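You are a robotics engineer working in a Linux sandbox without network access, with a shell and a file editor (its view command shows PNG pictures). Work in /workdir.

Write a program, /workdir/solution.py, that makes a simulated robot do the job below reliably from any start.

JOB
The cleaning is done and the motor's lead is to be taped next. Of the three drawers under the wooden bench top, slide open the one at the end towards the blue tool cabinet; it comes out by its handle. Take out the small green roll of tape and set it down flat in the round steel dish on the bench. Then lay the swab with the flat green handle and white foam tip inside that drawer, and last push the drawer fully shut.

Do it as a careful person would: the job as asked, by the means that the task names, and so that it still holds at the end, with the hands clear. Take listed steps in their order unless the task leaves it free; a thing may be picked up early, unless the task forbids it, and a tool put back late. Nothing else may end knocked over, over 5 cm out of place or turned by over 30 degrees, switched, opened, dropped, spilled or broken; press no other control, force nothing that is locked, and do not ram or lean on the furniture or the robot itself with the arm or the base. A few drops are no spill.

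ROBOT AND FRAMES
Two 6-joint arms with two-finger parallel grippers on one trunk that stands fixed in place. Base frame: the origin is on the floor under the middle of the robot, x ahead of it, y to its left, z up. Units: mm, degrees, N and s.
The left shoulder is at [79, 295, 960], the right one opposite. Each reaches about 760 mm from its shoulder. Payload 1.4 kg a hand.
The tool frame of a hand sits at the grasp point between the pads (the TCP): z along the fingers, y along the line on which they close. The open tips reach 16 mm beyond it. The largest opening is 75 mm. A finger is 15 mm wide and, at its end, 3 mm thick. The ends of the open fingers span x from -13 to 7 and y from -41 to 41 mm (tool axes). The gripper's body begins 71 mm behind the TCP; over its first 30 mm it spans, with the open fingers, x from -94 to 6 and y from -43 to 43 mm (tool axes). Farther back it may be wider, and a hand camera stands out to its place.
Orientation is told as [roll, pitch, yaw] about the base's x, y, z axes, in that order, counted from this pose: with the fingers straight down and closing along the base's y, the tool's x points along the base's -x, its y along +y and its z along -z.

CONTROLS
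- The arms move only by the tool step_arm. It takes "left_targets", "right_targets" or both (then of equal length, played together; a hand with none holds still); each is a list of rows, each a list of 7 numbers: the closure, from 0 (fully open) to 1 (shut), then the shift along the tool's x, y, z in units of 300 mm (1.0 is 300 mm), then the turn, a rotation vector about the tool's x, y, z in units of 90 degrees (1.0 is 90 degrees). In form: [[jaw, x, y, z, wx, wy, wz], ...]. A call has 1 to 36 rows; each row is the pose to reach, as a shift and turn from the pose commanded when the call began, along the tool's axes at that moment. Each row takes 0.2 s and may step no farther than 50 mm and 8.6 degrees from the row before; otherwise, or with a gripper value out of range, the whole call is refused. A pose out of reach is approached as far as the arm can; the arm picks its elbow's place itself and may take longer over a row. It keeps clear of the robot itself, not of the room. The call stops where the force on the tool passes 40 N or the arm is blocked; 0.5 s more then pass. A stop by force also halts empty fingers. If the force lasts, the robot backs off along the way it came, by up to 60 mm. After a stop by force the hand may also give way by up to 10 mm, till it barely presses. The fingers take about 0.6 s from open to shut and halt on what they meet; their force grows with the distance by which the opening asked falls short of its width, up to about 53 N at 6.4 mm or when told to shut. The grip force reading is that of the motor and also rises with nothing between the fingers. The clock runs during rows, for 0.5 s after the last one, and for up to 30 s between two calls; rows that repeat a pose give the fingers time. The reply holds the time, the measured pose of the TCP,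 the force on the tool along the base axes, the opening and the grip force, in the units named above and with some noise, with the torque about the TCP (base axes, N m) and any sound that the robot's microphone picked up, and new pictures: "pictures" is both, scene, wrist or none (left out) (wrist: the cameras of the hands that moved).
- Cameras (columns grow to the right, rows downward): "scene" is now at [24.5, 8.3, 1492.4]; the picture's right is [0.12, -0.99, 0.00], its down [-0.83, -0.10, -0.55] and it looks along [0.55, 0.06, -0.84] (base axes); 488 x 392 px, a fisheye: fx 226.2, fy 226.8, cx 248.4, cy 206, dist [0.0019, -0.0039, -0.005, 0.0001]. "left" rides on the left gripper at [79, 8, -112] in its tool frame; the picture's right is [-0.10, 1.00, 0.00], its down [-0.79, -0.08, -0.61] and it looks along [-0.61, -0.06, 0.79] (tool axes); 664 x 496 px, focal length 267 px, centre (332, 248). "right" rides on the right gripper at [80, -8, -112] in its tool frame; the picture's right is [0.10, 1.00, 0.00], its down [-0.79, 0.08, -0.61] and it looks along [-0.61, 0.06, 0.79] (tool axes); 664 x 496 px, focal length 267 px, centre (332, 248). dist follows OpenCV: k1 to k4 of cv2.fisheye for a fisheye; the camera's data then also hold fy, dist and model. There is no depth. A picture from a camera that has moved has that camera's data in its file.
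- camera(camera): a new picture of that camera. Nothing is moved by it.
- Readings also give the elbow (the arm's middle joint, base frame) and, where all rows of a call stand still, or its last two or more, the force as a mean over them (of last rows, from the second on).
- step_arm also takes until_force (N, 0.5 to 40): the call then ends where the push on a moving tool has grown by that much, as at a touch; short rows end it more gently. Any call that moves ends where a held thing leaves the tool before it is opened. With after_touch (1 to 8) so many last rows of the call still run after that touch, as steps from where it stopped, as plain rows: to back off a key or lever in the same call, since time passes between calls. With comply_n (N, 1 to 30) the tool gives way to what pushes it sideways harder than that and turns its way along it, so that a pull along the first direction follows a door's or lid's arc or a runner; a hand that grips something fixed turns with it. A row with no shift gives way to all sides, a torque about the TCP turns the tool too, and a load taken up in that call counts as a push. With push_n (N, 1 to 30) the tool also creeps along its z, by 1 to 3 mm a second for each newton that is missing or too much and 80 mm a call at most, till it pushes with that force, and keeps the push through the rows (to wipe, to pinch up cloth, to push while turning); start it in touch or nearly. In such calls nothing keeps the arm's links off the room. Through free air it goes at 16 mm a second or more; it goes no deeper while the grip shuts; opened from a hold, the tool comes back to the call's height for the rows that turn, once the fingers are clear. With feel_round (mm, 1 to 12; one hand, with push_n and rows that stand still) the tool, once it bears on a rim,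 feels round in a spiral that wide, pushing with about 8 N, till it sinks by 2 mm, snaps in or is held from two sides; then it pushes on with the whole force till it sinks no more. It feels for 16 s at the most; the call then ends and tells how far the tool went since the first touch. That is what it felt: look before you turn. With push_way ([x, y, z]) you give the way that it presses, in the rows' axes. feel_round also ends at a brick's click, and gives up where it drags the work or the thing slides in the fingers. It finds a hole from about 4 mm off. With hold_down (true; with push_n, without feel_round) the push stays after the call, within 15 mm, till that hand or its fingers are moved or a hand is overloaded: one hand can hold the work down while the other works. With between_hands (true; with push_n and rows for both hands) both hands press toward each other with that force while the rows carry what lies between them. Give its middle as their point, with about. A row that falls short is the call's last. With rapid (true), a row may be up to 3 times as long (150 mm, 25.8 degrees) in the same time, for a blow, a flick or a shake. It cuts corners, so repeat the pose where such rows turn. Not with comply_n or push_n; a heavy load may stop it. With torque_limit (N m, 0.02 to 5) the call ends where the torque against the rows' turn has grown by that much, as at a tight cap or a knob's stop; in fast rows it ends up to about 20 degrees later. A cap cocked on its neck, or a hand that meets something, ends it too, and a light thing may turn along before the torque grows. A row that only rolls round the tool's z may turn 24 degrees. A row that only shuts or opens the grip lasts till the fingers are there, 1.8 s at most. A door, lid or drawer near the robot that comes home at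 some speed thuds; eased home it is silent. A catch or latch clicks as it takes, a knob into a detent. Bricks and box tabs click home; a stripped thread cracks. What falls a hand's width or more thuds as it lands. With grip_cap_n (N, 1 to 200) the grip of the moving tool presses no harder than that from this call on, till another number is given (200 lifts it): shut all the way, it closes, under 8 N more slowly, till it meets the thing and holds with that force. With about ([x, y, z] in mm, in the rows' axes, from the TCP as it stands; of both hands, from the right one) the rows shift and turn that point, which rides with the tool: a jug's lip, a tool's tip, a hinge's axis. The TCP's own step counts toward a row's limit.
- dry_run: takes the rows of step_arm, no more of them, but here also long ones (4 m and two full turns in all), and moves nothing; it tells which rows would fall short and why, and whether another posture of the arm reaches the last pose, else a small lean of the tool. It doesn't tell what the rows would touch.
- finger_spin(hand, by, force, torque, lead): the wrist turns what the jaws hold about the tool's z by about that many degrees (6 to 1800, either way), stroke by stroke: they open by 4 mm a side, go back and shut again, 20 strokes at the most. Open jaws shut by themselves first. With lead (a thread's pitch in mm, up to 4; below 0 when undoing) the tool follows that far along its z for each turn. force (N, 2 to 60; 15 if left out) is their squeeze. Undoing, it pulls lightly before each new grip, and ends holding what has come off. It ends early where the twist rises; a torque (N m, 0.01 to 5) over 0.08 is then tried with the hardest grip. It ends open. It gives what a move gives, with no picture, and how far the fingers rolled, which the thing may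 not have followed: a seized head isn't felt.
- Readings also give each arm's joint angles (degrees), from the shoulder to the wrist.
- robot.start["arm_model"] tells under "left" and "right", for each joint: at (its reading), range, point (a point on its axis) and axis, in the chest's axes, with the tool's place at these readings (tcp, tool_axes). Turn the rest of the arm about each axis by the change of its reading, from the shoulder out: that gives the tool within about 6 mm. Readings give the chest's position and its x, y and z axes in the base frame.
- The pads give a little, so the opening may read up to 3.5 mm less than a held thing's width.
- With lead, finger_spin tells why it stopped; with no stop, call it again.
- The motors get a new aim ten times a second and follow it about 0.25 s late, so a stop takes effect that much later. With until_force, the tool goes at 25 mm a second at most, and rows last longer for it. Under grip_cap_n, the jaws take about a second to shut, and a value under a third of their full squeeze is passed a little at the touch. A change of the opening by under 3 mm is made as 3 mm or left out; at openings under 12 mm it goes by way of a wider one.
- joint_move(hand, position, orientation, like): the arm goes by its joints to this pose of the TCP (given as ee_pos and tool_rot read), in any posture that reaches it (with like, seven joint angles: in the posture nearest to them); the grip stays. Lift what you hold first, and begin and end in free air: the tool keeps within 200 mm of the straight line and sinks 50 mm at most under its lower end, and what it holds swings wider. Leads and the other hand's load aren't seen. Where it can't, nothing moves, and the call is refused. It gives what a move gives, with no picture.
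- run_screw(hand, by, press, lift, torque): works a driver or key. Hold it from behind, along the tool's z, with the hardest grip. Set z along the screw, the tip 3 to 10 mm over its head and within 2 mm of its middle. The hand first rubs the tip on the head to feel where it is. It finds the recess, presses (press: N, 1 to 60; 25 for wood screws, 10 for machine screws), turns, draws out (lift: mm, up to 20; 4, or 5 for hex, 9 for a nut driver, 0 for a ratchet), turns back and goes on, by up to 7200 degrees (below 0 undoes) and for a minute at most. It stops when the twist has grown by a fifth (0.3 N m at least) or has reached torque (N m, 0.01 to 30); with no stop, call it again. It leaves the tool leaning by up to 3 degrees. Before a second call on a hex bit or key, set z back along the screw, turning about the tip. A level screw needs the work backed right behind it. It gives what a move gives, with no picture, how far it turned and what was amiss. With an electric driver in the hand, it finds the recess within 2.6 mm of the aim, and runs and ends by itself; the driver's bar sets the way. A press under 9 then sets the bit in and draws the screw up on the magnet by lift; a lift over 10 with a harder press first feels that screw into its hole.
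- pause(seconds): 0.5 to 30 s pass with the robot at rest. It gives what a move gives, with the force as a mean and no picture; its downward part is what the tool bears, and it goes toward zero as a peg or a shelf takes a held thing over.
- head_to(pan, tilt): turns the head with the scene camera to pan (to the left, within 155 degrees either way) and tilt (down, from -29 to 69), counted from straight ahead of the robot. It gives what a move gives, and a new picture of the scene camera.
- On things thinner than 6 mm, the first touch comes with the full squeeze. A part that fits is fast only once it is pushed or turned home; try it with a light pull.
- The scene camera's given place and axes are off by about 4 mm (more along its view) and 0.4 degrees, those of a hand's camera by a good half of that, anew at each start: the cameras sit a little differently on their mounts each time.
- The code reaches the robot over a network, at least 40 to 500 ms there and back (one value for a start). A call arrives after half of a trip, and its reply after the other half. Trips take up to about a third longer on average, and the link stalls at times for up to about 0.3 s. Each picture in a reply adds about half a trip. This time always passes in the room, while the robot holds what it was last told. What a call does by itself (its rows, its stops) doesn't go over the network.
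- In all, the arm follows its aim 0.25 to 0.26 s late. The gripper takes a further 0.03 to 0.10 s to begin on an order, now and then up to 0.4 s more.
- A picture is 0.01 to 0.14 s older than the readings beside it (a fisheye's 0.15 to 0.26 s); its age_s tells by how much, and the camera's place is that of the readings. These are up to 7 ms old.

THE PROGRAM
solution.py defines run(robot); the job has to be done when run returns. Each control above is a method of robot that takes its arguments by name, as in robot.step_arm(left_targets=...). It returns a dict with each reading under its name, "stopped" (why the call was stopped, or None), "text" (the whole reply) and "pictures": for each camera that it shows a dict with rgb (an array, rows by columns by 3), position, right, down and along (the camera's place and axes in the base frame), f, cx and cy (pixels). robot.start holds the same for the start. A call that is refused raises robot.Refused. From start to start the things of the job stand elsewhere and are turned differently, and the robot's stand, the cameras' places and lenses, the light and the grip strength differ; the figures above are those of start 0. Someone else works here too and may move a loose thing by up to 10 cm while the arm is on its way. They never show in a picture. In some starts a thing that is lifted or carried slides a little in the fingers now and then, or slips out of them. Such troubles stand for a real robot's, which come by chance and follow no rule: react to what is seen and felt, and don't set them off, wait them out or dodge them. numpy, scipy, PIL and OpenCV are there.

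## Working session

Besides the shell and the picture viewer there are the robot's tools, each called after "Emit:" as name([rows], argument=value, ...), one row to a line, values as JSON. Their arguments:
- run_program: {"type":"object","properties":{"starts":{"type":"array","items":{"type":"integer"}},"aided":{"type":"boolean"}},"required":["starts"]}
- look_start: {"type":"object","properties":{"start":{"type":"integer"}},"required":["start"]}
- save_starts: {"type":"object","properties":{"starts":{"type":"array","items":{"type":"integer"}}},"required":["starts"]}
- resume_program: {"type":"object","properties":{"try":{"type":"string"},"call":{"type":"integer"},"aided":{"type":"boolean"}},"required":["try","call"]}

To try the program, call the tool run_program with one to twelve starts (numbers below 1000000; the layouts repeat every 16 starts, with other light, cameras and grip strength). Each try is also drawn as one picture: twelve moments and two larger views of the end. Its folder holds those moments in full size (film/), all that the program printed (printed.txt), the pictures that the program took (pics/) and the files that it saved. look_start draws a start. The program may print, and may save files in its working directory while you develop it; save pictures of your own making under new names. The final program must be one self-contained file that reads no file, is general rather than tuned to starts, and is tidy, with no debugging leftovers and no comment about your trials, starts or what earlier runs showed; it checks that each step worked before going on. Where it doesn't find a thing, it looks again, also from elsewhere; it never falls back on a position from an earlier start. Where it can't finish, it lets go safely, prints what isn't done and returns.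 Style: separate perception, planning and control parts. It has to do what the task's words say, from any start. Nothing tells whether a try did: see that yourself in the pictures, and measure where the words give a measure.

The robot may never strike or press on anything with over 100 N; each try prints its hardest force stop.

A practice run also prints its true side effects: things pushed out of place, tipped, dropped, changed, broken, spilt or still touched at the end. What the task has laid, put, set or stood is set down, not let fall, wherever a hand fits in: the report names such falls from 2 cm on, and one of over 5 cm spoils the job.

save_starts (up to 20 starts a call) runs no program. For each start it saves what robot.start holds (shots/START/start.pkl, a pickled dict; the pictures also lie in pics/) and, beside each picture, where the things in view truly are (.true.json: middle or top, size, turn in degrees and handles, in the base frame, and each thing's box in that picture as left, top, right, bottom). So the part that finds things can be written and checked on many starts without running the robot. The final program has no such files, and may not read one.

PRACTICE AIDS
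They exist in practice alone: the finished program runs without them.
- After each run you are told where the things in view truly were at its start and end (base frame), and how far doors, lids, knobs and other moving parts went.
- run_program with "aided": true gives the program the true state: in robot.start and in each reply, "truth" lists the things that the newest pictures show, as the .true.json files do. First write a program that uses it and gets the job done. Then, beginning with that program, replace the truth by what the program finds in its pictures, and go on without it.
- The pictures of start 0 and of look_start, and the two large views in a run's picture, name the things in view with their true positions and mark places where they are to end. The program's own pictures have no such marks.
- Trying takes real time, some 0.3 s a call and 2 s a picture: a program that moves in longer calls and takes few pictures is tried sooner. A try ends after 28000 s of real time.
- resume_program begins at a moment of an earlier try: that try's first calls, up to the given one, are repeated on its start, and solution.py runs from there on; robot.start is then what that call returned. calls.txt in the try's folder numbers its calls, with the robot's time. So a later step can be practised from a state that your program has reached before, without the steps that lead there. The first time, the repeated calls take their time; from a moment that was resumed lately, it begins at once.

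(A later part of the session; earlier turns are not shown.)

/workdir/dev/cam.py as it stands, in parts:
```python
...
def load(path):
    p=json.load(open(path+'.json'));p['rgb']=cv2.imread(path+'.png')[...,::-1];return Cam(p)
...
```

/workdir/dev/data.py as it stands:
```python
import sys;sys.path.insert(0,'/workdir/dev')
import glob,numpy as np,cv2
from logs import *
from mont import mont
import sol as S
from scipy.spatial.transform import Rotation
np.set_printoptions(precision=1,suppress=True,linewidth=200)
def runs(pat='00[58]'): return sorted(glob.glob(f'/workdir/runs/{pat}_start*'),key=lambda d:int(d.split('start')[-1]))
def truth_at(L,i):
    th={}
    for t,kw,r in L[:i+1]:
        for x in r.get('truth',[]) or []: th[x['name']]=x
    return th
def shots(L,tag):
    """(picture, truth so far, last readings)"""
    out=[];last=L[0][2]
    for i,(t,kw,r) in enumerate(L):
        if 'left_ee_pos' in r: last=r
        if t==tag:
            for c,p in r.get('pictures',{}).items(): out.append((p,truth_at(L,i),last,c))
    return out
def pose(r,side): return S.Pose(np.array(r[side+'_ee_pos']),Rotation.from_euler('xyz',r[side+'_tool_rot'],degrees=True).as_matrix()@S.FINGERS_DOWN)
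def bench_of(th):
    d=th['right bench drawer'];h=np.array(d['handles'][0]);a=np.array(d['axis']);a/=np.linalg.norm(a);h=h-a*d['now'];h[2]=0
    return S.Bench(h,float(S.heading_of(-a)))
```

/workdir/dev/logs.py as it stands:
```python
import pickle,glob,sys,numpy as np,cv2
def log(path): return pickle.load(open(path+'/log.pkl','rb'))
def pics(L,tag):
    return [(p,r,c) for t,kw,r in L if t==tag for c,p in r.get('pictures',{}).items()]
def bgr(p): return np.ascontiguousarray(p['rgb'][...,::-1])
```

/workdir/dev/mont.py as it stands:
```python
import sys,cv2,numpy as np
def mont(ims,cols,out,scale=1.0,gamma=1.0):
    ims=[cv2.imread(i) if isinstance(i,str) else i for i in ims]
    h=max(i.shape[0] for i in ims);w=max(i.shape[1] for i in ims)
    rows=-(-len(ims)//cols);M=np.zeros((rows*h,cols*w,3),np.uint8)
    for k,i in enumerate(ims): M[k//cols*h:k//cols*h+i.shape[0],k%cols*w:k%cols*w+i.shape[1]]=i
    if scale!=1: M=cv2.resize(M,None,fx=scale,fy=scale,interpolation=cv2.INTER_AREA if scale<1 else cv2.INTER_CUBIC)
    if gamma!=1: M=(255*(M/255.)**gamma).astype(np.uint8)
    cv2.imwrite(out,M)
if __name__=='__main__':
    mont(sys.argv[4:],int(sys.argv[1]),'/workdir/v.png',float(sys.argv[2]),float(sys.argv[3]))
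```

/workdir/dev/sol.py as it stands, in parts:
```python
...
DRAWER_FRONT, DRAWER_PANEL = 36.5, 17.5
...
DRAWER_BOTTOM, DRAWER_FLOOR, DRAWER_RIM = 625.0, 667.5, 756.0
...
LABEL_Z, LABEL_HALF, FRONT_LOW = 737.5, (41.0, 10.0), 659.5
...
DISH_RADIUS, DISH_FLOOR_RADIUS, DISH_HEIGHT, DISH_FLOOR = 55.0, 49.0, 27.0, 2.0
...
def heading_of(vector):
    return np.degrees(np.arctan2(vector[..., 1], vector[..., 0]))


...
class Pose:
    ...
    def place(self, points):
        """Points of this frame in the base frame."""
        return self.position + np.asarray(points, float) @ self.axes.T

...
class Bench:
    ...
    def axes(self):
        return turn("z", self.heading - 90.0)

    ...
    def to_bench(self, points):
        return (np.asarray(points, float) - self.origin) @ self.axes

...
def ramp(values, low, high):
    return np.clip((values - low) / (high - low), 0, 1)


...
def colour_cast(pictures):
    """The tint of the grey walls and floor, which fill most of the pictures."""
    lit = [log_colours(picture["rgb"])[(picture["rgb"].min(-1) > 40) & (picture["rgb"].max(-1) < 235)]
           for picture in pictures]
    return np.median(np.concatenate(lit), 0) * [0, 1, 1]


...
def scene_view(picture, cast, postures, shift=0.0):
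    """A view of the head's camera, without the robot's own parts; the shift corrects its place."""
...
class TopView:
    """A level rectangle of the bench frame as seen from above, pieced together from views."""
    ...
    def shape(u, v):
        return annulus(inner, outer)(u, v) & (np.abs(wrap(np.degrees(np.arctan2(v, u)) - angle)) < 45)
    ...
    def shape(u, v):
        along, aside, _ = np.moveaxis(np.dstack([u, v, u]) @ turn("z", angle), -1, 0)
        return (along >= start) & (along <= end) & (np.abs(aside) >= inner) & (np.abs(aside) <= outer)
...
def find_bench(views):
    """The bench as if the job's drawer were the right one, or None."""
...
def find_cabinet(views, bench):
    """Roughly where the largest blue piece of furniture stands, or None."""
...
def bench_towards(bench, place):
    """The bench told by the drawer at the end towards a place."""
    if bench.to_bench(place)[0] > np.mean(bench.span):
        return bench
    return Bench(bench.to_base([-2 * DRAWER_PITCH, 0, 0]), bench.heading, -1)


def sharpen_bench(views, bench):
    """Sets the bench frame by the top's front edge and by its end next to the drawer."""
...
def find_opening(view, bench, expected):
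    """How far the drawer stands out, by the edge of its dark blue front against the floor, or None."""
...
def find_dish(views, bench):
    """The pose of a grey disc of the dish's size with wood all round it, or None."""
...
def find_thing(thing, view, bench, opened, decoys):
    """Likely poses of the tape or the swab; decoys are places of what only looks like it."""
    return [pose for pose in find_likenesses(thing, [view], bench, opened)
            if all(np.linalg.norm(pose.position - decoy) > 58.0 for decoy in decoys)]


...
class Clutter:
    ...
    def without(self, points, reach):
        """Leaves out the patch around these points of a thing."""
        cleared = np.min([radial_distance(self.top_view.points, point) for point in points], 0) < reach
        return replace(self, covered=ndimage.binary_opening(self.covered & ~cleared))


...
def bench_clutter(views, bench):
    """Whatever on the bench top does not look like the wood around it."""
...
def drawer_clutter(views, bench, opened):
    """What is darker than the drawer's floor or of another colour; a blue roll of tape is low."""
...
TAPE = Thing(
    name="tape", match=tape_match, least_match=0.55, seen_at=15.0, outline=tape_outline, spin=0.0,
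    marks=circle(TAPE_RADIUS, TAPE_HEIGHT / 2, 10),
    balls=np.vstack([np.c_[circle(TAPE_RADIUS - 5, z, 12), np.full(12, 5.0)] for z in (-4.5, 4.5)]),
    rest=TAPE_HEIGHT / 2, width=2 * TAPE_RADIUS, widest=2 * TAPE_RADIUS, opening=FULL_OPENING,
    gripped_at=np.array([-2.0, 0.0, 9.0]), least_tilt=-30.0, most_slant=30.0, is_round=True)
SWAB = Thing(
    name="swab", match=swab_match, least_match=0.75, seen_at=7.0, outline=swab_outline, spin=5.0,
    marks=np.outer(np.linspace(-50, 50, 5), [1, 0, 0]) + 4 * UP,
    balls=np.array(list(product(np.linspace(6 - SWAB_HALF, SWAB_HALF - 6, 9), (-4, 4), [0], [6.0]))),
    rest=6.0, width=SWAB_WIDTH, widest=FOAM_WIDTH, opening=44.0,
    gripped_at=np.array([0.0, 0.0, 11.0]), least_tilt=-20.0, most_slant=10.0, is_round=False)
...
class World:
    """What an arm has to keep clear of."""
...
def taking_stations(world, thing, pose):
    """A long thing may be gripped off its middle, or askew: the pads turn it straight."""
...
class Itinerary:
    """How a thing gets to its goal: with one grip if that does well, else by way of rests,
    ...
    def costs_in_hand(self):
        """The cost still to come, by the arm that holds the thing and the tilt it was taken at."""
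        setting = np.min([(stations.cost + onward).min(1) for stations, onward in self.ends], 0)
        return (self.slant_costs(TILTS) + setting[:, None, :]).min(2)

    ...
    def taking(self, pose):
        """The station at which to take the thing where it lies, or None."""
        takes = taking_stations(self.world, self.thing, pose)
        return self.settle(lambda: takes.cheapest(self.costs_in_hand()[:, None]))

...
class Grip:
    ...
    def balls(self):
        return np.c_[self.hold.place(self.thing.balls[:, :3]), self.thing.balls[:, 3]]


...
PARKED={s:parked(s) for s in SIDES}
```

Emit:
run_program(starts=[208,209,210,211,212,213,214,215,216,217,218,219])

```text
start 208: the program ran to its end; ended at 326 s after 143 calls; force stops 0; side effects: none; picture: runs/025_start208/film.png
truly, at the start (base frame, mm): right bench drawer middle [750.0, 254.0, 691.0], slid to 0.0 (shut 0.0, open 330.0); steel parts dish middle [691.0, 347.0, 813.0], turned 125.0 degrees; foam swab middle [439.0, 443.0, 806.0], turned -30.0 degrees; middle bench drawer middle [452.0, 551.0, 691.0], slid to 0.0 (shut 0.0, open 330.0); star screwdriver middle [566.0, 615.0, 813.0], turned 45.0 degrees; sponge middle [378.0, 873.0, 816.0]; left bench drawer middle [154.0, 849.0, 691.0], slid to 0.0 (shut 0.0, open 330.0)
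truly, at the end (base frame, mm): right bench drawer middle [750.0, 254.0, 691.0], slid to -0.0 (shut 0.0, open 330.0); insulating tape middle [695.0, 343.0, 813.0], turned 117.0 degrees; steel parts dish middle [691.0, 347.0, 813.0], turned 125.0 degrees
truly, parts that move: right bench drawer slides from 0 (shut) to 330 (open) mm: 0 at the start, 0 to 295.2 on the way, -0 at the end; middle bench drawer slides from 0 (shut) to 330 (open) mm: 0 at the start, 0 to 0 on the way, 0 at the end; left bench drawer slides from 0 (shut) to 330 (open) mm: 0 at the start, 0 to 0 on the way, 0 at the end
Done: the tape is in the dish, and the swab is in the shut drawer.

start 209: the program ran to its end; ended at 371 s after 152 calls; force stops 1, the hardest at 40 N; side effects: none; picture: runs/025_start209/film.png
truly, at the start (base frame, mm): right bench drawer middle [607.0, 99.0, 691.0], slid to 0.0 (shut 0.0, open 330.0); steel parts dish middle [709.0, 69.0, 813.0], turned -128.0 degrees; foam swab middle [416.0, -4.0, 806.0], turned -179.0 degrees; felt oiler middle [543.0, -133.0, 807.0], turned -132.0 degrees; new belt clip middle [675.0, -273.0, 810.0], turned -135.0 degrees
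truly, at the end (base frame, mm): right bench drawer middle [607.0, 99.0, 691.0], slid to -0.0 (shut 0.0, open 330.0); insulating tape middle [705.0, 77.0, 813.0], turned -69.0 degrees; steel parts dish middle [701.0, 77.0, 813.0], turned -127.0 degrees
truly, parts that move: right bench drawer slides from 0 (shut) to 330 (open) mm: 0 at the start, 0 to 300 on the way, -0 at the end; middle bench drawer slides from 0 (shut) to 330 (open) mm: 0 at the start, 0 to 0 on the way, 0 at the end
Done: the tape is in the dish, and the swab is in the shut drawer.

start 210: the program ran to its end; ended at 311 s after 130 calls; force stops 0; side effects: none; picture: runs/025_start210/film.png
truly, at the start (base frame, mm): right bench drawer middle [678.0, -113.0, 691.0], slid to 0.0 (shut 0.0, open 330.0); steel parts dish middle [660.0, -36.0, 813.0], turned -147.0 degrees; foam swab middle [565.0, -174.0, 806.0], turned 41.0 degrees
truly, at the end (base frame, mm): right bench drawer middle [678.0, -113.0, 691.0], slid to -0.0 (shut 0.0, open 330.0); insulating tape middle [659.0, -36.0, 813.0], turned 178.0 degrees; steel parts dish middle [660.0, -36.0, 813.0], turned -147.0 degrees
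truly, parts that move: right bench drawer slides from 0 (shut) to 330 (open) mm: 0 at the start, 0 to 307.2 on the way, -0 at the end; middle bench drawer slides from 0 (shut) to 330 (open) mm: 0 at the start, 0 to 0 on the way, 0 at the end
Done: the tape is in the dish, and the swab is in the shut drawer.

start 211: the program ran to its end; ended at 290 s after 120 calls; force stops 0; side effects: none; picture: runs/025_start211/film.png
truly, at the start (base frame, mm): right bench drawer middle [715.0, 147.0, 691.0], slid to 0.0 (shut 0.0, open 330.0); steel parts dish middle [651.0, 396.0, 813.0], turned -54.0 degrees; foam swab middle [430.0, 235.0, 806.0], turned 114.0 degrees; middle bench drawer middle [417.0, 445.0, 691.0], slid to 0.0 (shut 0.0, open 330.0); star screwdriver middle [531.0, 509.0, 813.0], turned 45.0 degrees
truly, at the end (base frame, mm): right bench drawer middle [715.0, 147.0, 691.0], slid to -0.0 (shut 0.0, open 330.0); insulating tape middle [654.0, 397.0, 813.0], turned -130.0 degrees; steel parts dish middle [651.0, 396.0, 813.0], turned -54.0 degrees; foam swab middle [737.0, 135.0, 674.0], turned 75.0 degrees; left bench drawer middle [119.0, 743.0, 691.0], slid to 0.0 (shut 0.0, open 330.0)
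truly, parts that move: right bench drawer slides from 0 (shut) to 330 (open) mm: 0 at the start, 0 to 306.5 on the way, -0 at the end; middle bench drawer slides from 0 (shut) to 330 (open) mm: 0 at the start, 0 to 0 on the way, 0 at the end; left bench drawer slides from 0 (shut) to 330 (open) mm: 0 at the start, 0 to 0 on the way, 0 at the end; motor pulley turns from 0 (shut) to 360 (open) degrees: -0 at the start, -0 to -0 on the way, -0 at the end; volts dial turns from 0 (shut) to 240 (open) degrees: 0 at the start, 0 to 0 on the way, 0 at the end
Done: the tape is in the dish, and the swab is in the shut drawer.

start 212: the program ran to its end; ended at 317 s after 127 calls; force stops 0; side effects: none; picture: runs/025_start212/film.png
truly, at the start (base frame, mm): right bench drawer middle [750.0, 254.0, 691.0], slid to 0.0 (shut 0.0, open 330.0); steel parts dish middle [744.0, 482.0, 813.0], turned -162.0 degrees; foam swab middle [708.0, 209.0, 806.0], turned 34.0 degrees; middle bench drawer middle [452.0, 551.0, 691.0], slid to 0.0 (shut 0.0, open 330.0)
truly, at the end (base frame, mm): right bench drawer middle [750.0, 254.0, 691.0], slid to 0.0 (shut 0.0, open 330.0); insulating tape middle [745.0, 481.0, 813.0], turned -27.0 degrees; steel parts dish middle [744.0, 482.0, 813.0], turned -162.0 degrees
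truly, parts that move: right bench drawer slides from 0 (shut) to 330 (open) mm: 0 at the start, 0 to 283.2 on the way, 0 at the end; middle bench drawer slides from 0 (shut) to 330 (open) mm: 0 at the start, 0 to 0 on the way, 0 at the end; left bench drawer slides from 0 (shut) to 330 (open) mm: 0 at the start, 0 to 0 on the way, 0 at the end
Done: the tape is in the dish, and the swab is in the shut drawer.

start 213: the program ran to its end; ended at 330 s after 124 calls; force stops 0; side effects: none; picture: runs/025_start213/film.png
truly, at the start (base frame, mm): right bench drawer middle [607.0, -43.0, 691.0], slid to 0.0 (shut 0.0, open 330.0); steel parts dish middle [668.0, -144.0, 813.0], turned 52.0 degrees; foam swab middle [466.0, -181.0, 806.0], turned -129.0 degrees; felt oiler middle [533.0, -284.0, 807.0], turned -132.0 degrees
truly, at the end (base frame, mm): right bench drawer middle [607.0, -43.0, 691.0], slid to -0.0 (shut 0.0, open 330.0); insulating tape middle [672.0, -144.0, 813.0], turned 32.0 degrees; steel parts dish middle [668.0, -144.0, 813.0], turned 52.0 degrees
truly, parts that move: right bench drawer slides from 0 (shut) to 330 (open) mm: 0 at the start, 0 to 303.2 on the way, -0 at the end; middle bench drawer slides from 0 (shut) to 330 (open) mm: 0 at the start, 0 to 0 on the way, 0 at the end; spray bottle trigger turns from 0 (shut) to 20 (open) degrees: -0 at the start, -0 to -0 on the way, -0 at the end
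Done: the tape is in the dish, and the swab is in the shut drawer.

start 214: the program ran to its end; ended at 329 s after 128 calls; force stops 0; side effects: none; picture: runs/025_start214/film.png
truly, at the start (base frame, mm): right bench drawer middle [501.0, 610.0, 691.0], slid to 0.0 (shut 0.0, open 330.0); steel parts dish middle [206.0, 627.0, 813.0], turned -12.0 degrees; foam swab middle [307.0, 497.0, 806.0], turned 11.0 degrees; star screwdriver middle [116.0, 735.0, 813.0], turned 90.0 degrees; middle bench drawer middle [80.0, 610.0, 691.0], slid to 0.0 (shut 0.0, open 330.0); felt oiler middle [426.0, 728.0, 807.0], turned 3.0 degrees; motor pulley middle [100.0, 940.0, 920.0], turned to -0.0 degrees (shut 0.0, open 360.0); carriage motor middle [110.0, 955.0, 859.0], turned 0.0 degrees
truly, at the end (base frame, mm): right bench drawer middle [501.0, 610.0, 691.0], slid to -0.0 (shut 0.0, open 330.0); insulating tape middle [208.0, 635.0, 813.0], turned 16.0 degrees; steel parts dish middle [206.0, 627.0, 813.0], turned -12.0 degrees; sponge middle [-200.0, 785.0, 816.0]; middle bench drawer middle [80.0, 610.0, 691.0], slid to 0.0 (shut 0.0, open 330.0); left bench drawer middle [-341.0, 610.0, 691.0], slid to 0.0 (shut 0.0, open 330.0)
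truly, parts that move: right bench drawer slides from 0 (shut) to 330 (open) mm: 0 at the start, 0 to 295.8 on the way, -0 at the end; middle bench drawer slides from 0 (shut) to 330 (open) mm: 0 at the start, 0 to 0 on the way, 0 at the end; motor pulley turns from 0 (shut) to 360 (open) degrees: -0 at the start, -0 to -0 on the way, -0 at the end; left bench drawer slides from 0 (shut) to 330 (open) mm: 0 at the start, 0 to 0 on the way, 0 at the end
Done: the tape is in the dish, and the swab is in the shut drawer.

start 215: the program ran to its end; ended at 941 s after 252 calls; force stops 0; side effects: none; picture: runs/025_start215/film.png
truly, at the start (base frame, mm): right bench drawer middle [821.0, 183.0, 691.0], slid to 0.0 (shut 0.0, open 330.0); steel parts dish middle [693.0, 356.0, 813.0], turned 142.0 degrees; foam swab middle [574.0, 417.0, 806.0], turned -123.0 degrees; middle bench drawer middle [523.0, 481.0, 691.0], slid to 0.0 (shut 0.0, open 330.0)
truly, at the end (base frame, mm): right bench drawer middle [587.0, -51.0, 691.0], slid to 330.0 (shut 0.0, open 330.0); insulating tape middle [531.0, -106.0, 677.0], turned -57.0 degrees; steel parts dish middle [693.0, 356.0, 813.0], turned 142.0 degrees; foam swab middle [574.0, 417.0, 806.0], turned -123.0 degrees; right bench drawer inside top [609.0, -29.0, 667.0], turned -45.0 degrees
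truly, parts that move: right bench drawer slides from 0 (shut) to 330 (open) mm: 0 at the start, 0 to 330 on the way, 330 at the end; middle bench drawer slides from 0 (shut) to 330 (open) mm: 0 at the start, 0 to 0 on the way, 0 at the end; left bench drawer slides from 0 (shut) to 330 (open) mm: 0 at the start, 0 to 0 on the way, 0 at the end; motor pulley turns from 0 (shut) to 360 (open) degrees: -0 at the start, -0 to -0 on the way, -0 at the end
Gave up because no arm can take the tape to its place. Not done: set the tape in the dish; lay the swab in the drawer; shut the drawer.

start 216: the program ran to its end; ended at 472 s after 160 calls; force stops 0; side effects: none; picture: runs/025_start216/film.png
truly, at the start (base frame, mm): right bench drawer middle [678.0, -184.0, 691.0], slid to 0.0 (shut 0.0, open 330.0); steel parts dish middle [775.0, -199.0, 813.0], turned 61.0 degrees; foam swab middle [515.0, -188.0, 806.0], turned -83.0 degrees; felt oiler middle [665.0, -365.0, 807.0], turned -132.0 degrees
truly, at the end (base frame, mm): right bench drawer middle [678.0, -184.0, 691.0], slid to -0.0 (shut 0.0, open 330.0); insulating tape middle [758.0, -205.0, 813.0], turned -40.0 degrees; steel parts dish middle [772.0, -201.0, 813.0], turned 61.0 degrees
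truly, parts that move: right bench drawer slides from 0 (shut) to 330 (open) mm: 0 at the start, 0 to 264.5 on the way, -0 at the end; middle bench drawer slides from 0 (shut) to 330 (open) mm: 0 at the start, 0 to 0 on the way, 0 at the end
Done: the tape is in the dish, and the swab is in the shut drawer.

start 217: the program ran to its end; ended at 449 s after 188 calls; force stops 0; side effects: none; picture: runs/025_start217/film.png
truly, at the start (base frame, mm): right bench drawer middle [821.0, 41.0, 691.0], slid to 0.0 (shut 0.0, open 330.0); steel parts dish middle [725.0, 167.0, 813.0], turned 41.0 degrees; foam swab middle [525.0, 237.0, 806.0], turned 153.0 degrees
truly, at the end (base frame, mm): right bench drawer middle [821.0, 41.0, 691.0], slid to 0.0 (shut 0.0, open 330.0); insulating tape middle [729.0, 164.0, 813.0], turned -38.0 degrees; steel parts dish middle [725.0, 167.0, 813.0], turned 40.0 degrees; foam swab middle [859.0, -66.0, 674.0], turned 150.0 degrees
truly, parts that move: right bench drawer slides from 0 (shut) to 330 (open) mm: 0 at the start, 0 to 306.2 on the way, 0 at the end; middle bench drawer slides from 0 (shut) to 330 (open) mm: 0 at the start, 0 to 0 on the way, 0 at the end; left bench drawer slides from 0 (shut) to 330 (open) mm: 0 at the start, 0 to 0 on the way, 0 at the end
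Done: the tape is in the dish, and the swab is in the shut drawer.

start 218: the program ran to its end; ended at 344 s after 141 calls; force stops 0; side effects: none; picture: runs/025_start218/film.png
truly, at the start (base frame, mm): right bench drawer middle [750.0, 254.0, 691.0], slid to 0.0 (shut 0.0, open 330.0); steel parts dish middle [713.0, 496.0, 813.0], turned 20.0 degrees; foam swab middle [611.0, 389.0, 806.0], turned -66.0 degrees; middle bench drawer middle [452.0, 551.0, 691.0], slid to 0.0 (shut 0.0, open 330.0)
truly, at the end (base frame, mm): right bench drawer middle [750.0, 254.0, 691.0], slid to -0.0 (shut 0.0, open 330.0); insulating tape middle [716.0, 500.0, 813.0], turned 167.0 degrees; steel parts dish middle [714.0, 497.0, 813.0], turned 20.0 degrees
truly, parts that move: right bench drawer slides from 0 (shut) to 330 (open) mm: 0 at the start, 0 to 295.1 on the way, -0 at the end; middle bench drawer slides from 0 (shut) to 330 (open) mm: 0 at the start, 0 to 0 on the way, 0 at the end; left bench drawer slides from 0 (shut) to 330 (open) mm: 0 at the start, 0 to 0 on the way, 0 at the end
Done: the tape is in the dish, and the swab is in the shut drawer.

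start 219: the program ran to its end; ended at 395 s after 163 calls; force stops 0; side effects: none; picture: runs/025_start219/film.png
truly, at the start (base frame, mm): right bench drawer middle [678.0, -114.0, 691.0], slid to 0.0 (shut 0.0, open 330.0); steel parts dish middle [690.0, -147.0, 813.0], turned -177.0 degrees; foam swab middle [627.0, -17.0, 806.0], turned -133.0 degrees; felt oiler middle [623.0, -335.0, 807.0], turned -132.0 degrees
truly, at the end (base frame, mm): right bench drawer middle [678.0, -114.0, 691.0], slid to -0.0 (shut 0.0, open 330.0); insulating tape middle [688.0, -150.0, 813.0], turned 150.0 degrees; steel parts dish middle [690.0, -147.0, 813.0], turned -177.0 degrees
truly, parts that move: right bench drawer slides from 0 (shut) to 330 (open) mm: 0 at the start, 0 to 283.5 on the way, -0 at the end; middle bench drawer slides from 0 (shut) to 330 (open) mm: 0 at the start, 0 to 0 on the way, 0 at the end
Done: the tape is in the dish, and the swab is in the shut drawer.
```

```bash
cd /workdir/runs/025_start215; ls; ls pics | wc -l; ls pics | head -80 | tr '\n' ' '; head -c 1500 calls.txt; echo; cat pics/$(ls pics | grep json | sed -n 8p)
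```

```text
calls.txt
film
film.png
pics
printed.txt
solution.py
140
000_left.json 000_left.png 000_right.json 000_right.png 000_scene.json 000_scene.png 007_scene.json 007_scene.png 008_scene.json 008_scene.png 009_scene.json 009_scene.png 016_left.json 016_left.png 037_scene.json 037_scene.png 042_right.json 042_right.png 057_scene.json 057_scene.png 062_right.json 062_right.png 067_right.json 067_right.png 096_scene.json 096_scene.png 097_scene.json 097_scene.png 098_scene.json 098_scene.png 099_scene.json 099_scene.png 100_scene.json 100_scene.png 103_scene.json 103_scene.png 110_right.json 110_right.png 116_left.json 116_left.png 121_left.json 121_left.png 123_scene.json 123_scene.png 124_scene.json 124_scene.png 125_scene.json 125_scene.png 128_scene.json 128_scene.png 134_right.json 134_right.png 140_left.json 140_left.png 145_left.json 145_left.png 147_scene.json 147_scene.png 148_scene.json 148_scene.png 149_scene.json 149_scene.png 152_scene.json 152_scene.png 158_right.json 158_right.png 164_left.json 164_left.png 169_left.json 169_left.png 171_scene.json 171_scene.png 172_scene.json 172_scene.png 173_scene.json 173_scene.png 176_scene.json 176_scene.png 182_right.json 182_right.png 1 2.0 s joint_move
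2 7.5 s step_arm
3 8.4 s joint_move
4 14.7 s step_arm
5 16.1 s head_to
6 18.3 s head_to
7 21.4 s head_to
8 29.7 s step_arm
9 34.0 s step_arm
10 35.2 s step_arm
11 37.1 s pause
12 37.4 s camera
13 40.6 s step_arm
14 41.6 s step_arm
15 42.8 s step_arm
16 45.1 s step_arm
17 47.9 s step_arm
18 50.3 s step_arm
19 52.6 s step_arm
20 54.9 s step_arm
21 55.8 s step_arm
22 56.7 s step_arm
23 57.8 s step_arm
24 59.4 s step_arm
25 60.9 s step_arm
26 69.0 s step_arm
27 73.3 s step_arm
28 75.5 s head_to
29 98.2 s step_arm
30 99.3 s step_arm
31 101.3 s pause
32 101.6 s camera
33 104.2 s step_arm
34 105.3 s step_arm
35 107.7 s step_arm
36 110.6 s step_arm
37 111.7 s step_arm
38 117.7 s step_arm
39 118.7 s step_arm
40 120.2 s step_arm
41 121.8 s step_arm
42 129.1 s step_arm
43 130.3 s head_to
44 147.7 s step_arm
45 150.8 s step_arm
46 152.8 s pause
47 153.0 s camera
48 156.0 s step_arm
49 157.7 s step_arm
50 159.6 s pause
51 159.9 s camera
52 162.5 s step_arm
53 163.7 s step_arm
54 164.8 s step_arm
55 165.8 s step_arm
56 166.9 s step_arm
57 168.1 s step_arm
58 169.0 s step_arm
59 169.9 s step_arm
60 171.9 s step_arm
61 173.5 s step_arm
62 175.3 s step_arm
63 182.4 s step_arm
64 184.5 s step_arm
65 185.6 s step_arm
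66 186.7 s step_arm
67 187.7 s step_arm
68 188.6 s step_arm
69 189.7 s step_arm
70 190.9 s step_arm
71 192.5 s step_arm
72 193.8 s step_arm
73 195.9 s step_arm
74 206.6 s step_arm
75 207.8 s head_to
76 224.8 s head_to
77 240.8 s head_to
78 242.9 s head_to
79 245.
{"position": [25.5, 13.5, 1494.5], "right": [0.1855, -0.9826, 0.0], "down": [-0.8051, -0.152, -0.5734], "along": [0.5635, 0.1064, -0.8193], "f": 226.2, "cx": 248.4, "cy": 206.0, "fy": 226.8, "dist": [0.0019, -0.0039, -0.005, 0.0001], "model": "fisheye", "age_s": 0.172}
```

View /workdir/runs/025_start215/film.png

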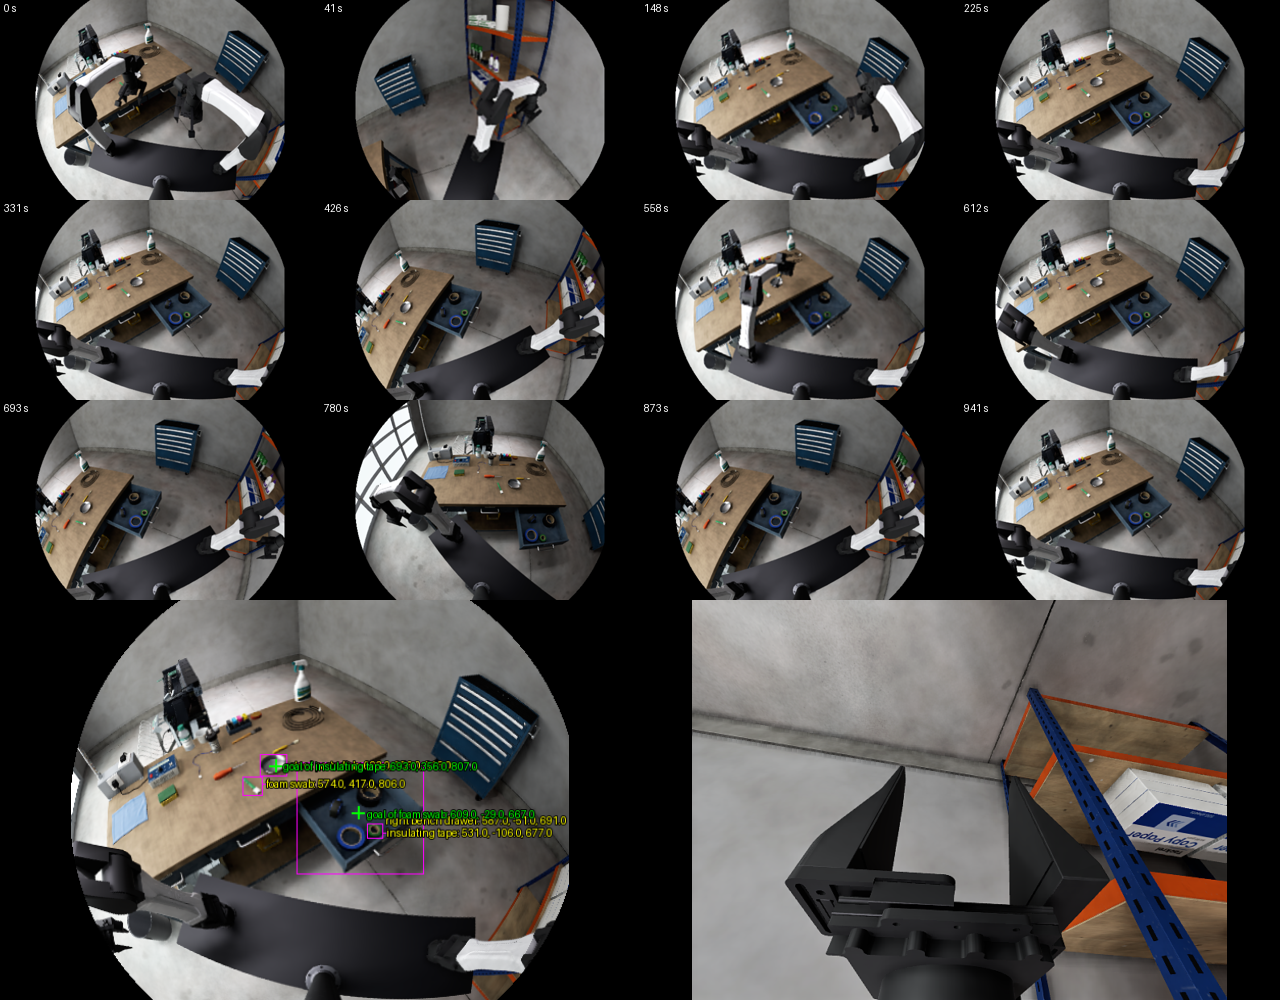

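```bash
cd /workdir/dev; cat > fromrun.py <<'EOF'
from data import *
from sol import *
import json
def pic(run,name):
    d=json.load(open(f'/workdir/runs/{run}/pics/{name}.json'));d['rgb']=cv2.imread(f'/workdir/runs/{run}/pics/{name}.png')[...,::-1].copy();return d
def survey(run,names=('007_scene','008_scene','009_scene')):
    ps=[pic(run,n) for n in names];cast=colour_cast(ps);vs=[scene_view(p,cast,PARKED) for p in ps]
    b=find_bench(vs);return cast,sharpen_bench(vs,bench_towards(b,find_cabinet(vs,b)))
def world(run,name,cast,b,thing,opened,shift=0.0):
    v=scene_view(pic(run,name),cast,PARKED,shift);opened=find_opening(v,b,opened) or opened
    dish=find_dish([v],b).position
    pose=[p for p in find_thing(thing,v,b,opened,[dish] if thing is SWAB else []) if thing is SWAB or p.position[2]<760 or b.to_bench(p.position)[0]>-600][0]
    patches=(bench_clutter([v],b).without([dish],DISH_RADIUS+36.),*drawer_clutter([v],b,opened))
    return World(PARKED,b,opened,tuple(p.without(pose.place(thing.balls[:,:3]),26.) for p in patches),dish),pose
def st(x): return x and f'{x.side} t{x.tilt} h{heading_of(x.tool.axes[:,1])-90:.0f} {x.tool.position} cost {x.cost:.1f} goal={x.is_goal}'
EOF
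cat > t35.py <<'EOF'
from fromrun import *
run='025_start215';cast,b=survey(run);print(b)
ims=[]
for name in ('057_scene','096_scene','097_scene'):
    w,pose=world(run,name,cast,b,TAPE,328.)
    print(name,w.opened,pose.position,b.to_bench(pose.position),w.dish)
    it=Itinerary(w,TAPE);s=it.taking(pose);print('  ',st(s))
    tk=taking_stations(w,TAPE,pose);print('  take',tk.cost.min(1)[0],tk.cost.min(1)[1],sep='\n')
    print('  inhand',*it.costs_in_hand(),sep='\n')
    top=w.clutter[1].top_view;im=np.nan_to_num(np.exp(top.light[...,None]+np.dstack([-top.warmth/2-top.green/3,2*top.green/3,top.warmth/2-top.green/3]))*2).clip(0,255).astype(np.uint8)
    o=im.copy();o[w.clutter[1].covered]=(255,255,0);o[w.clutter[2].covered]=(0,0,255)
    ims.append(cv2.resize(np.vstack([im[::-1],o[::-1]]),None,fx=4,fy=4,interpolation=0))
h=max(i.shape[0] for i in ims);cv2.imwrite('/workdir/v.png',np.hstack([np.pad(i,((0,h-i.shape[0]),(0,6),(0,0))) for i in ims]))
EOF
OMP_NUM_THREADS=1 python3 t35.py
```

```text
Bench(origin=array([685. ,  57.3,   0. ]), heading=np.float64(45.770818104245905), end=1)
057_scene 332.0 [ 608.3 -166.1  677. ] [ 100.8 -213.6  677. ] [687.8 362.8 800. ]
   right t35.0 h-45 [ 603.5 -161.3  684.1] cost 82.1 goal=False
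  take
[inf inf inf inf inf inf inf inf inf inf inf inf inf inf inf inf inf inf inf inf]
[24.3 24.1 23.8 24.8  inf  inf  inf  inf  inf  inf 22.4 23.6 15.6 12.9 21.   inf  inf  inf  inf  inf]
  inhand
[29.9 29.6 29.  28.7 28.2 27.  26.6 26.9 23.4 19.1 15.6 12.9 10.9  9.8  9.4  9.8 10.9 12.9 15.4 18.1]
[69.6 65.4 61.9 59.1 57.2 56.  55.6 56.  57.2 59.1 61.3 64.  67.5 69.2 69.3 69.7 70.9 72.8 75.6 79.1]
096_scene 290.0 [529.5 -99.7 677. ] [  -1.9 -221.   677. ] [687.6 362.7 800. ]
   None
  take
[inf inf inf inf inf inf inf inf inf inf inf inf inf inf inf inf inf inf inf inf]
[inf inf inf inf inf inf inf inf inf inf inf inf inf inf inf inf inf inf inf inf]
  inhand
[29.9 29.6 29.  28.7 28.2 27.  26.6 26.9 23.4 19.1 15.6 12.9 10.9  9.8  9.4  9.8 10.9 12.9 15.4 18.1]
[  inf   inf   inf   inf   inf   inf 191.8 114.  109.7 106.2 103.5 101.6 100.4 100.  100.4 101.6 103.5 106.2 109.7 114. ]
097_scene 290.0 [529.4 -99.7 677. ] [  -2. -221.  677.] [687.6 362.7 800. ]
   None
  take
[inf inf inf inf inf inf inf inf inf inf inf inf inf inf inf inf inf inf inf inf]
[inf inf inf inf inf inf inf inf inf inf inf inf inf inf inf inf inf inf inf inf]
  inhand
[29.9 29.6 29.  28.7 28.2 27.  26.6 26.9 23.4 19.1 15.6 12.9 10.9  9.8  9.4  9.8 10.9 12.9 15.4 18.1]
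[  inf   inf   inf   inf   inf   inf 190.3 114.  109.7 106.2 103.5 101.6 100.4 100.  100.4 101.6 103.5 106.2 109.7 114. ]
```

View /workdir/v.png

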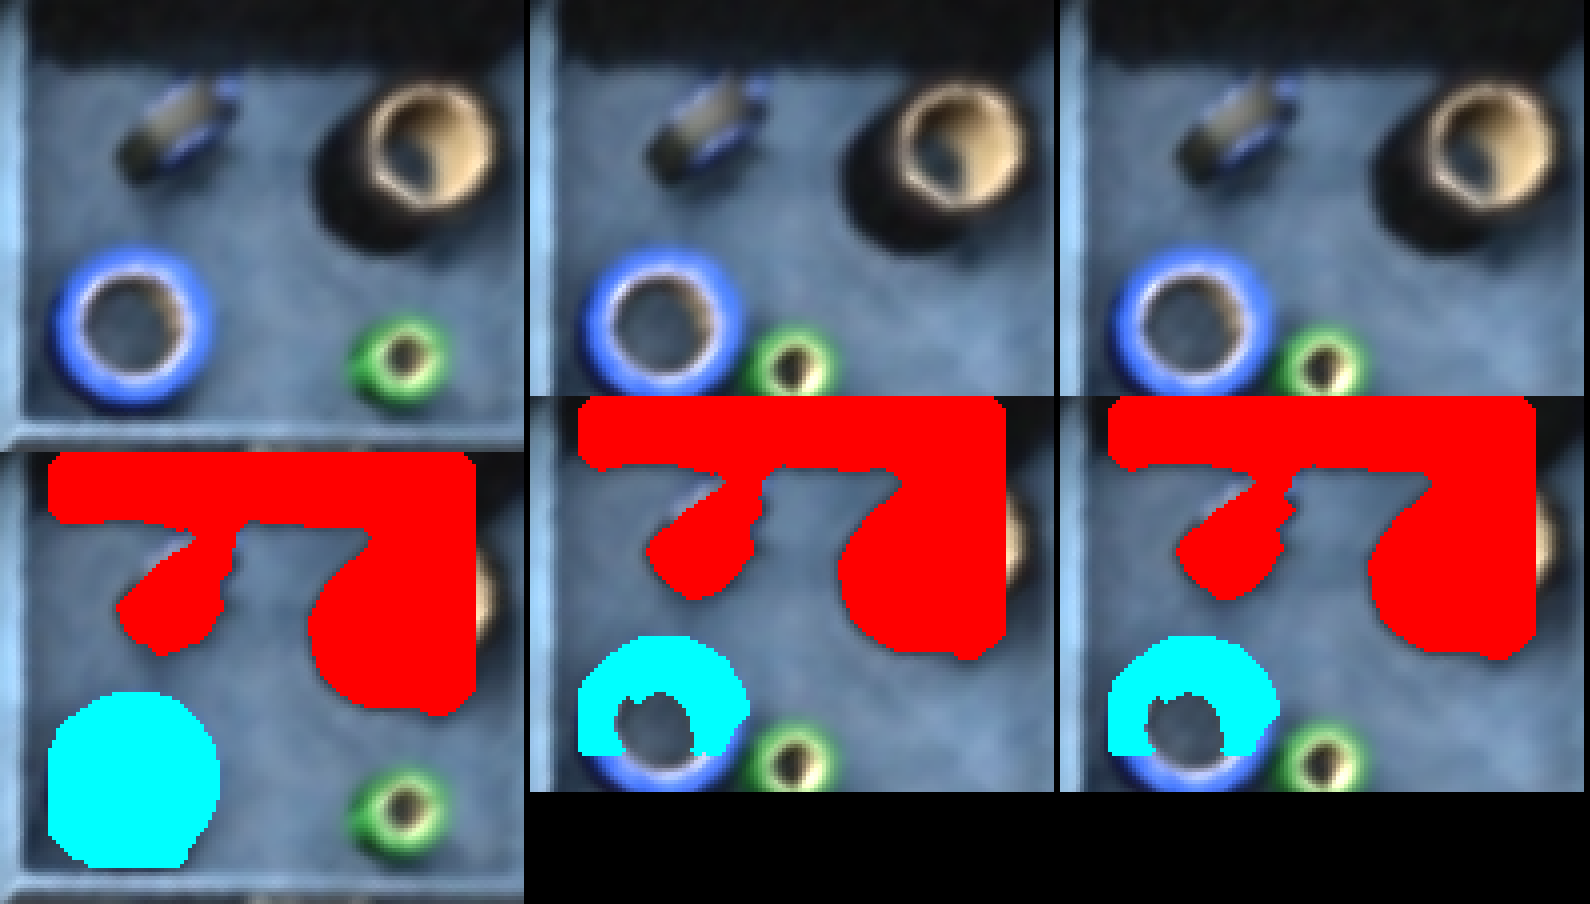

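```bash
cd /workdir/dev; cat > t36.py <<'EOF'
from fromrun import *
run='025_start215';cast,b=survey(run);ims=[]
np.set_printoptions(precision=0)
for name,e in (('037_scene',305.),('057_scene',328.),('096_scene',328.),('123_scene',290.)):
    view=scene_view(pic(run,name),cast,PARKED)
    front = DRAWER_FRONT - e
    height = FRONT_LOW if b.to_bench(view.position)[1] < front else DRAWER_RIM
    print(name,b.to_bench(view.position),front,height,find_opening(view,b,e))
    top = TopView([view], b, (-170, 170), (front - 40, front + 50), height, 2.0)
    fall = -ndimage.gaussian_filter1d(top.light + 2 * np.minimum(top.warmth, 0), 2.0, axis=0, order=1)
    profile = np.where(np.isfinite(fall).mean(1) > 0.25, np.ma.median(np.ma.masked_invalid(fall), 1), 0)
    print((profile*100).round().astype(int))
    top = TopView([view], b, (-240, 240), (front - 80, front + 90), height, 2.0)
    im=np.nan_to_num(np.exp(top.light[...,None]+np.dstack([-top.warmth/2-top.green/3,2*top.green/3,top.warmth/2-top.green/3]))*2).clip(0,255).astype(np.uint8)
    im[[20,65],:12]=(0,0,255);im[40,:12]=(0,255,255)
    ims.append(cv2.resize(im[::-1],None,fx=3,fy=3,interpolation=0))
cv2.imwrite('/workdir/v.png',np.vstack([np.hstack(ims[:2]),np.hstack(ims[2:])]))
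EOF
OMP_NUM_THREADS=1 python3 t36.py
```

```text
037_scene [-442. -491. 1494.] -268.5 659.5 293.0
[ 0  0  0  0  0  0  0  0  0  0  0  0  0  0  0  0 -1 -1 -1 -1  0  0  2  5  8 12 16 18 16 14 10  9  7  3  0  1  1  2  1  1 -3 -7 -9 -8 -3]
057_scene [-442. -491. 1494.] -291.5 659.5 332.0
[ 0  0  0  0  0  0  0  0  0  0  0  0  0  1  3  5  8 12 14 14 13 11 10  7  5  3  3  2  2  0 -4 -6 -9 -9 -6 -3  1  7 11 13 12 10  8  5  1]
096_scene [-442. -491. 1494.] -291.5 659.5 290.0
[  0   0   0   0   0   0   0   0   0   0   0   0   1   1   3   6   9  12  14  14  13  11  10   8   5   3   3   2   1   0  -3  -6  -8 -10  -7  -3   2   7  13  17  17  14  10   5   2]
123_scene [-442. -491. 1494.] -253.5 659.5 290.0
[ 2  6  9  9  7  5  3  2  2  1  0 -3 -6 -8 -9 -7 -3  2  7 12 16 16 14 10  6  4  0 -1 -1 -1 -1 -1 -1 -1 -1 -1 -2 -2 -1 -1  0  0  0  0  0]
```

View /workdir/v.png

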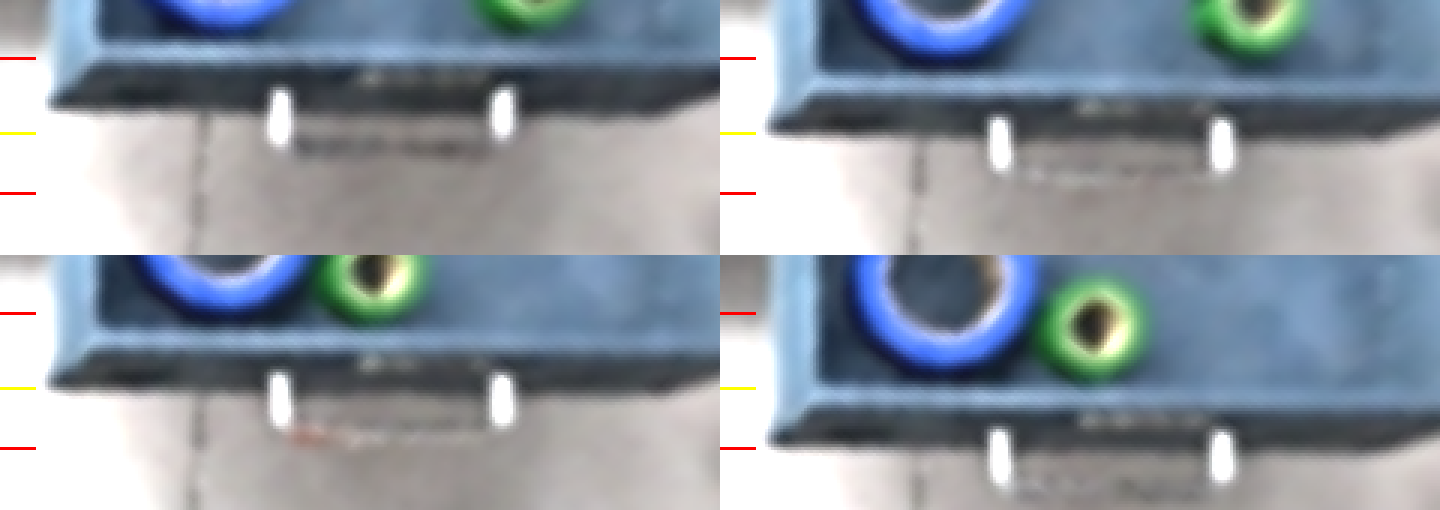

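```bash
cd /workdir/dev; cat > t37.py <<'EOF'
from replay import *
from sol import *
import replay,pickle,os,multiprocessing as mp
def one(d):
    if not os.path.exists(d+'/log.pkl'): return []
    L=log(d);out=[]
    try: cast,b=replay.survey(L)
    except Exception as e: return []
    th={};lastn=-9
    for t,kw,r in L:
        for x in r.get('truth',[]) or []: th[x['name']]=x
        if t=='head_to' and kw['tilt']==55 and th['right bench drawer']['now']>100 and len(out)<5:
            v=replay.view(L,kw['n'],cast);e=th['right bench drawer']['now']
            off=(bench_of(th).origin-b.origin)@b.inward
            out.append((d[-12:],kw['n'],v,b,e-off))
    return out
if __name__=='__main__':
    R=sum(mp.Pool(2).map(one,sorted(glob.glob('/workdir/runs/02[24]_start*')+glob.glob('/workdir/runs/01[6789]_start*')),1),[])
    import fromrun as F
    for run,names,e in (('025_start215',('057_scene','096_scene','123_scene','124_scene','125_scene'),332),):
        cast,b=F.survey(run)
        R+=[(run[-12:],n,scene_view(F.pic(run,n),cast,PARKED),b,e) for n in names]
    for x in R: x[2].colours=np.float16(x[2].colours)
    pickle.dump(R,open('/tmp/open.pkl','wb'));print(len(R))
EOF
time OMP_NUM_THREADS=1 python3 t37.py
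cat > t38.py <<'EOF'
from data import *
from sol import *
import pickle
R=pickle.load(open('/tmp/open.pkl','rb'))
def first_peak(view, bench, expected):
    front = DRAWER_FRONT - expected
    height = FRONT_LOW if bench.to_bench(view.position)[1] < front else DRAWER_RIM
    top = TopView([view], bench, (-170, 170), (front - 50, front + 50), height, 2.0)
    fall = -ndimage.gaussian_filter1d(top.light + 2 * np.minimum(top.warmth, 0), 2.0, axis=0, order=1)
    profile = np.where(np.isfinite(fall).mean(1) > 0.25, np.ma.median(np.ma.masked_invalid(fall), 1), 0)
    edges = (profile > max(0.06, 0.5 * profile.max())) & (profile == ndimage.maximum_filter1d(profile, 13))
    return DRAWER_FRONT + 2.0 - top.v[edges.argmax(), 0] if edges.any() else None
def not_blue(view, bench, expected):
    front = DRAWER_FRONT - expected
    height = FRONT_LOW if bench.to_bench(view.position)[1] < front else DRAWER_RIM
    top = TopView([view], bench, (-170, 170), (front - 50, front + 50), height, 2.0)
    fall = -ndimage.gaussian_filter1d(top.light + 2 * np.minimum(top.warmth, 0), 2.0, axis=0, order=1)
    bluest = np.fmin.accumulate(top.warmth, axis=0)
    fall[5:] *= ramp(bluest[:-5], -0.4, -0.2)
    profile = np.where(np.isfinite(fall).mean(1) > 0.25, np.ma.median(np.ma.masked_invalid(fall), 1), 0)
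    return DRAWER_FRONT + 2.0 - top.v[profile.argmax(), 0] if profile.max() > 0.06 else None
for x in R: x[2].colours=np.float32(x[2].colours)
for f in (find_opening,first_peak,not_blue):
    for off in (-35,-15,0,15,35):
        E=np.array([(f(v,b,e+off) or np.nan)-e for d,n,v,b,e in R])
        print(f.__name__,off,'none',np.isnan(E).sum(),'bad',(np.abs(E)>14).sum(),np.nanpercentile(E,[0,2,25,50,75,98,100]),[R[i][:2] for i in np.flatnonzero(np.abs(E)>14)][:5])
EOF
OMP_NUM_THREADS=1 python3 t38.py
```

```text
275
find_opening -35 none 24 bad 26 [-41. -35.  -9.  -3.   1.   3.   3.] [('018_start103', 24), ('018_start103', 39), ('018_start119', 30), ('018_start121', 24), ('019_start103', 24)]
find_opening -15 none 21 bad 20 [-41. -19.  -7.  -3.   3.   9.   9.] [('018_start119', 30), ('018_start121', 24), ('019_start132', 24), ('019_start132', 59), ('019_start132', 99)]
find_opening 0 none 21 bad 13 [-42. -20.  -8.  -2.   2.  10.  10.] [('019_start132', 24), ('019_start132', 59), ('019_start132', 99), ('/019_start25', 22), ('s/019_start3', 23)]
find_opening 15 none 21 bad 15 [-19. -15.  -7.  -3.   3.   9.   9.] [('018_start119', 30), ('018_start121', 24), ('019_start132', 24), ('019_start132', 59), ('019_start132', 99)]
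find_opening 35 none 34 bad 0 [-7. -7. -5. -3.  3.  9.  9.] []
first_peak -35 none 21 bad 15 [-19. -15.  -7.  -3.   3.   9.   9.] [('018_start119', 30), ('018_start121', 24), ('019_start132', 24), ('019_start132', 59), ('019_start132', 99)]
first_peak -15 none 21 bad 15 [-19. -15.  -7.  -3.   3.   9.   9.] [('018_start119', 30), ('018_start121', 24), ('019_start132', 24), ('019_start132', 59), ('019_start132', 99)]
first_peak 0 none 21 bad 8 [-20.  -16.   -7.5  -2.    2.   10.   10. ] [('019_start132', 24), ('019_start132', 59), ('019_start132', 99), ('/019_start25', 22), ('s/019_start3', 23)]
first_peak 15 none 21 bad 15 [-19. -15.  -7.  -3.   3.   9.   9.] [('018_start119', 30), ('018_start121', 24), ('019_start132', 24), ('019_start132', 59), ('019_start132', 99)]
first_peak 35 none 34 bad 0 [-7. -7. -5. -3.  3.  9.  9.] []
not_blue -35 none 21 bad 15 [-19. -15.  -7.  -3.   3.   9.   9.] [('018_start119', 30), ('018_start121', 24), ('019_start132', 24), ('019_start132', 59), ('019_start132', 99)]
not_blue -15 none 21 bad 15 [-19. -15.  -7.  -3.   3.   9.   9.] [('018_start119', 30), ('018_start121', 24), ('019_start132', 24), ('019_start132', 59), ('019_start132', 99)]
not_blue 0 none 21 bad 8 [-20.  -16.   -7.5  -2.    2.   10.   10. ] [('019_start132', 24), ('019_start132', 59), ('019_start132', 99), ('/019_start25', 22), ('s/019_start3', 23)]
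not_blue 15 none 21 bad 15 [-19. -15.  -7.  -3.   3.   9.   9.] [('018_start119', 30), ('018_start121', 24), ('019_start132', 24), ('019_start132', 59), ('019_start132', 99)]
not_blue 35 none 34 bad 0 [-7. -7. -5. -3.  3.  9.  9.] []
real	1m4.375s
user	1m52.888s
sys	0m6.404s
```

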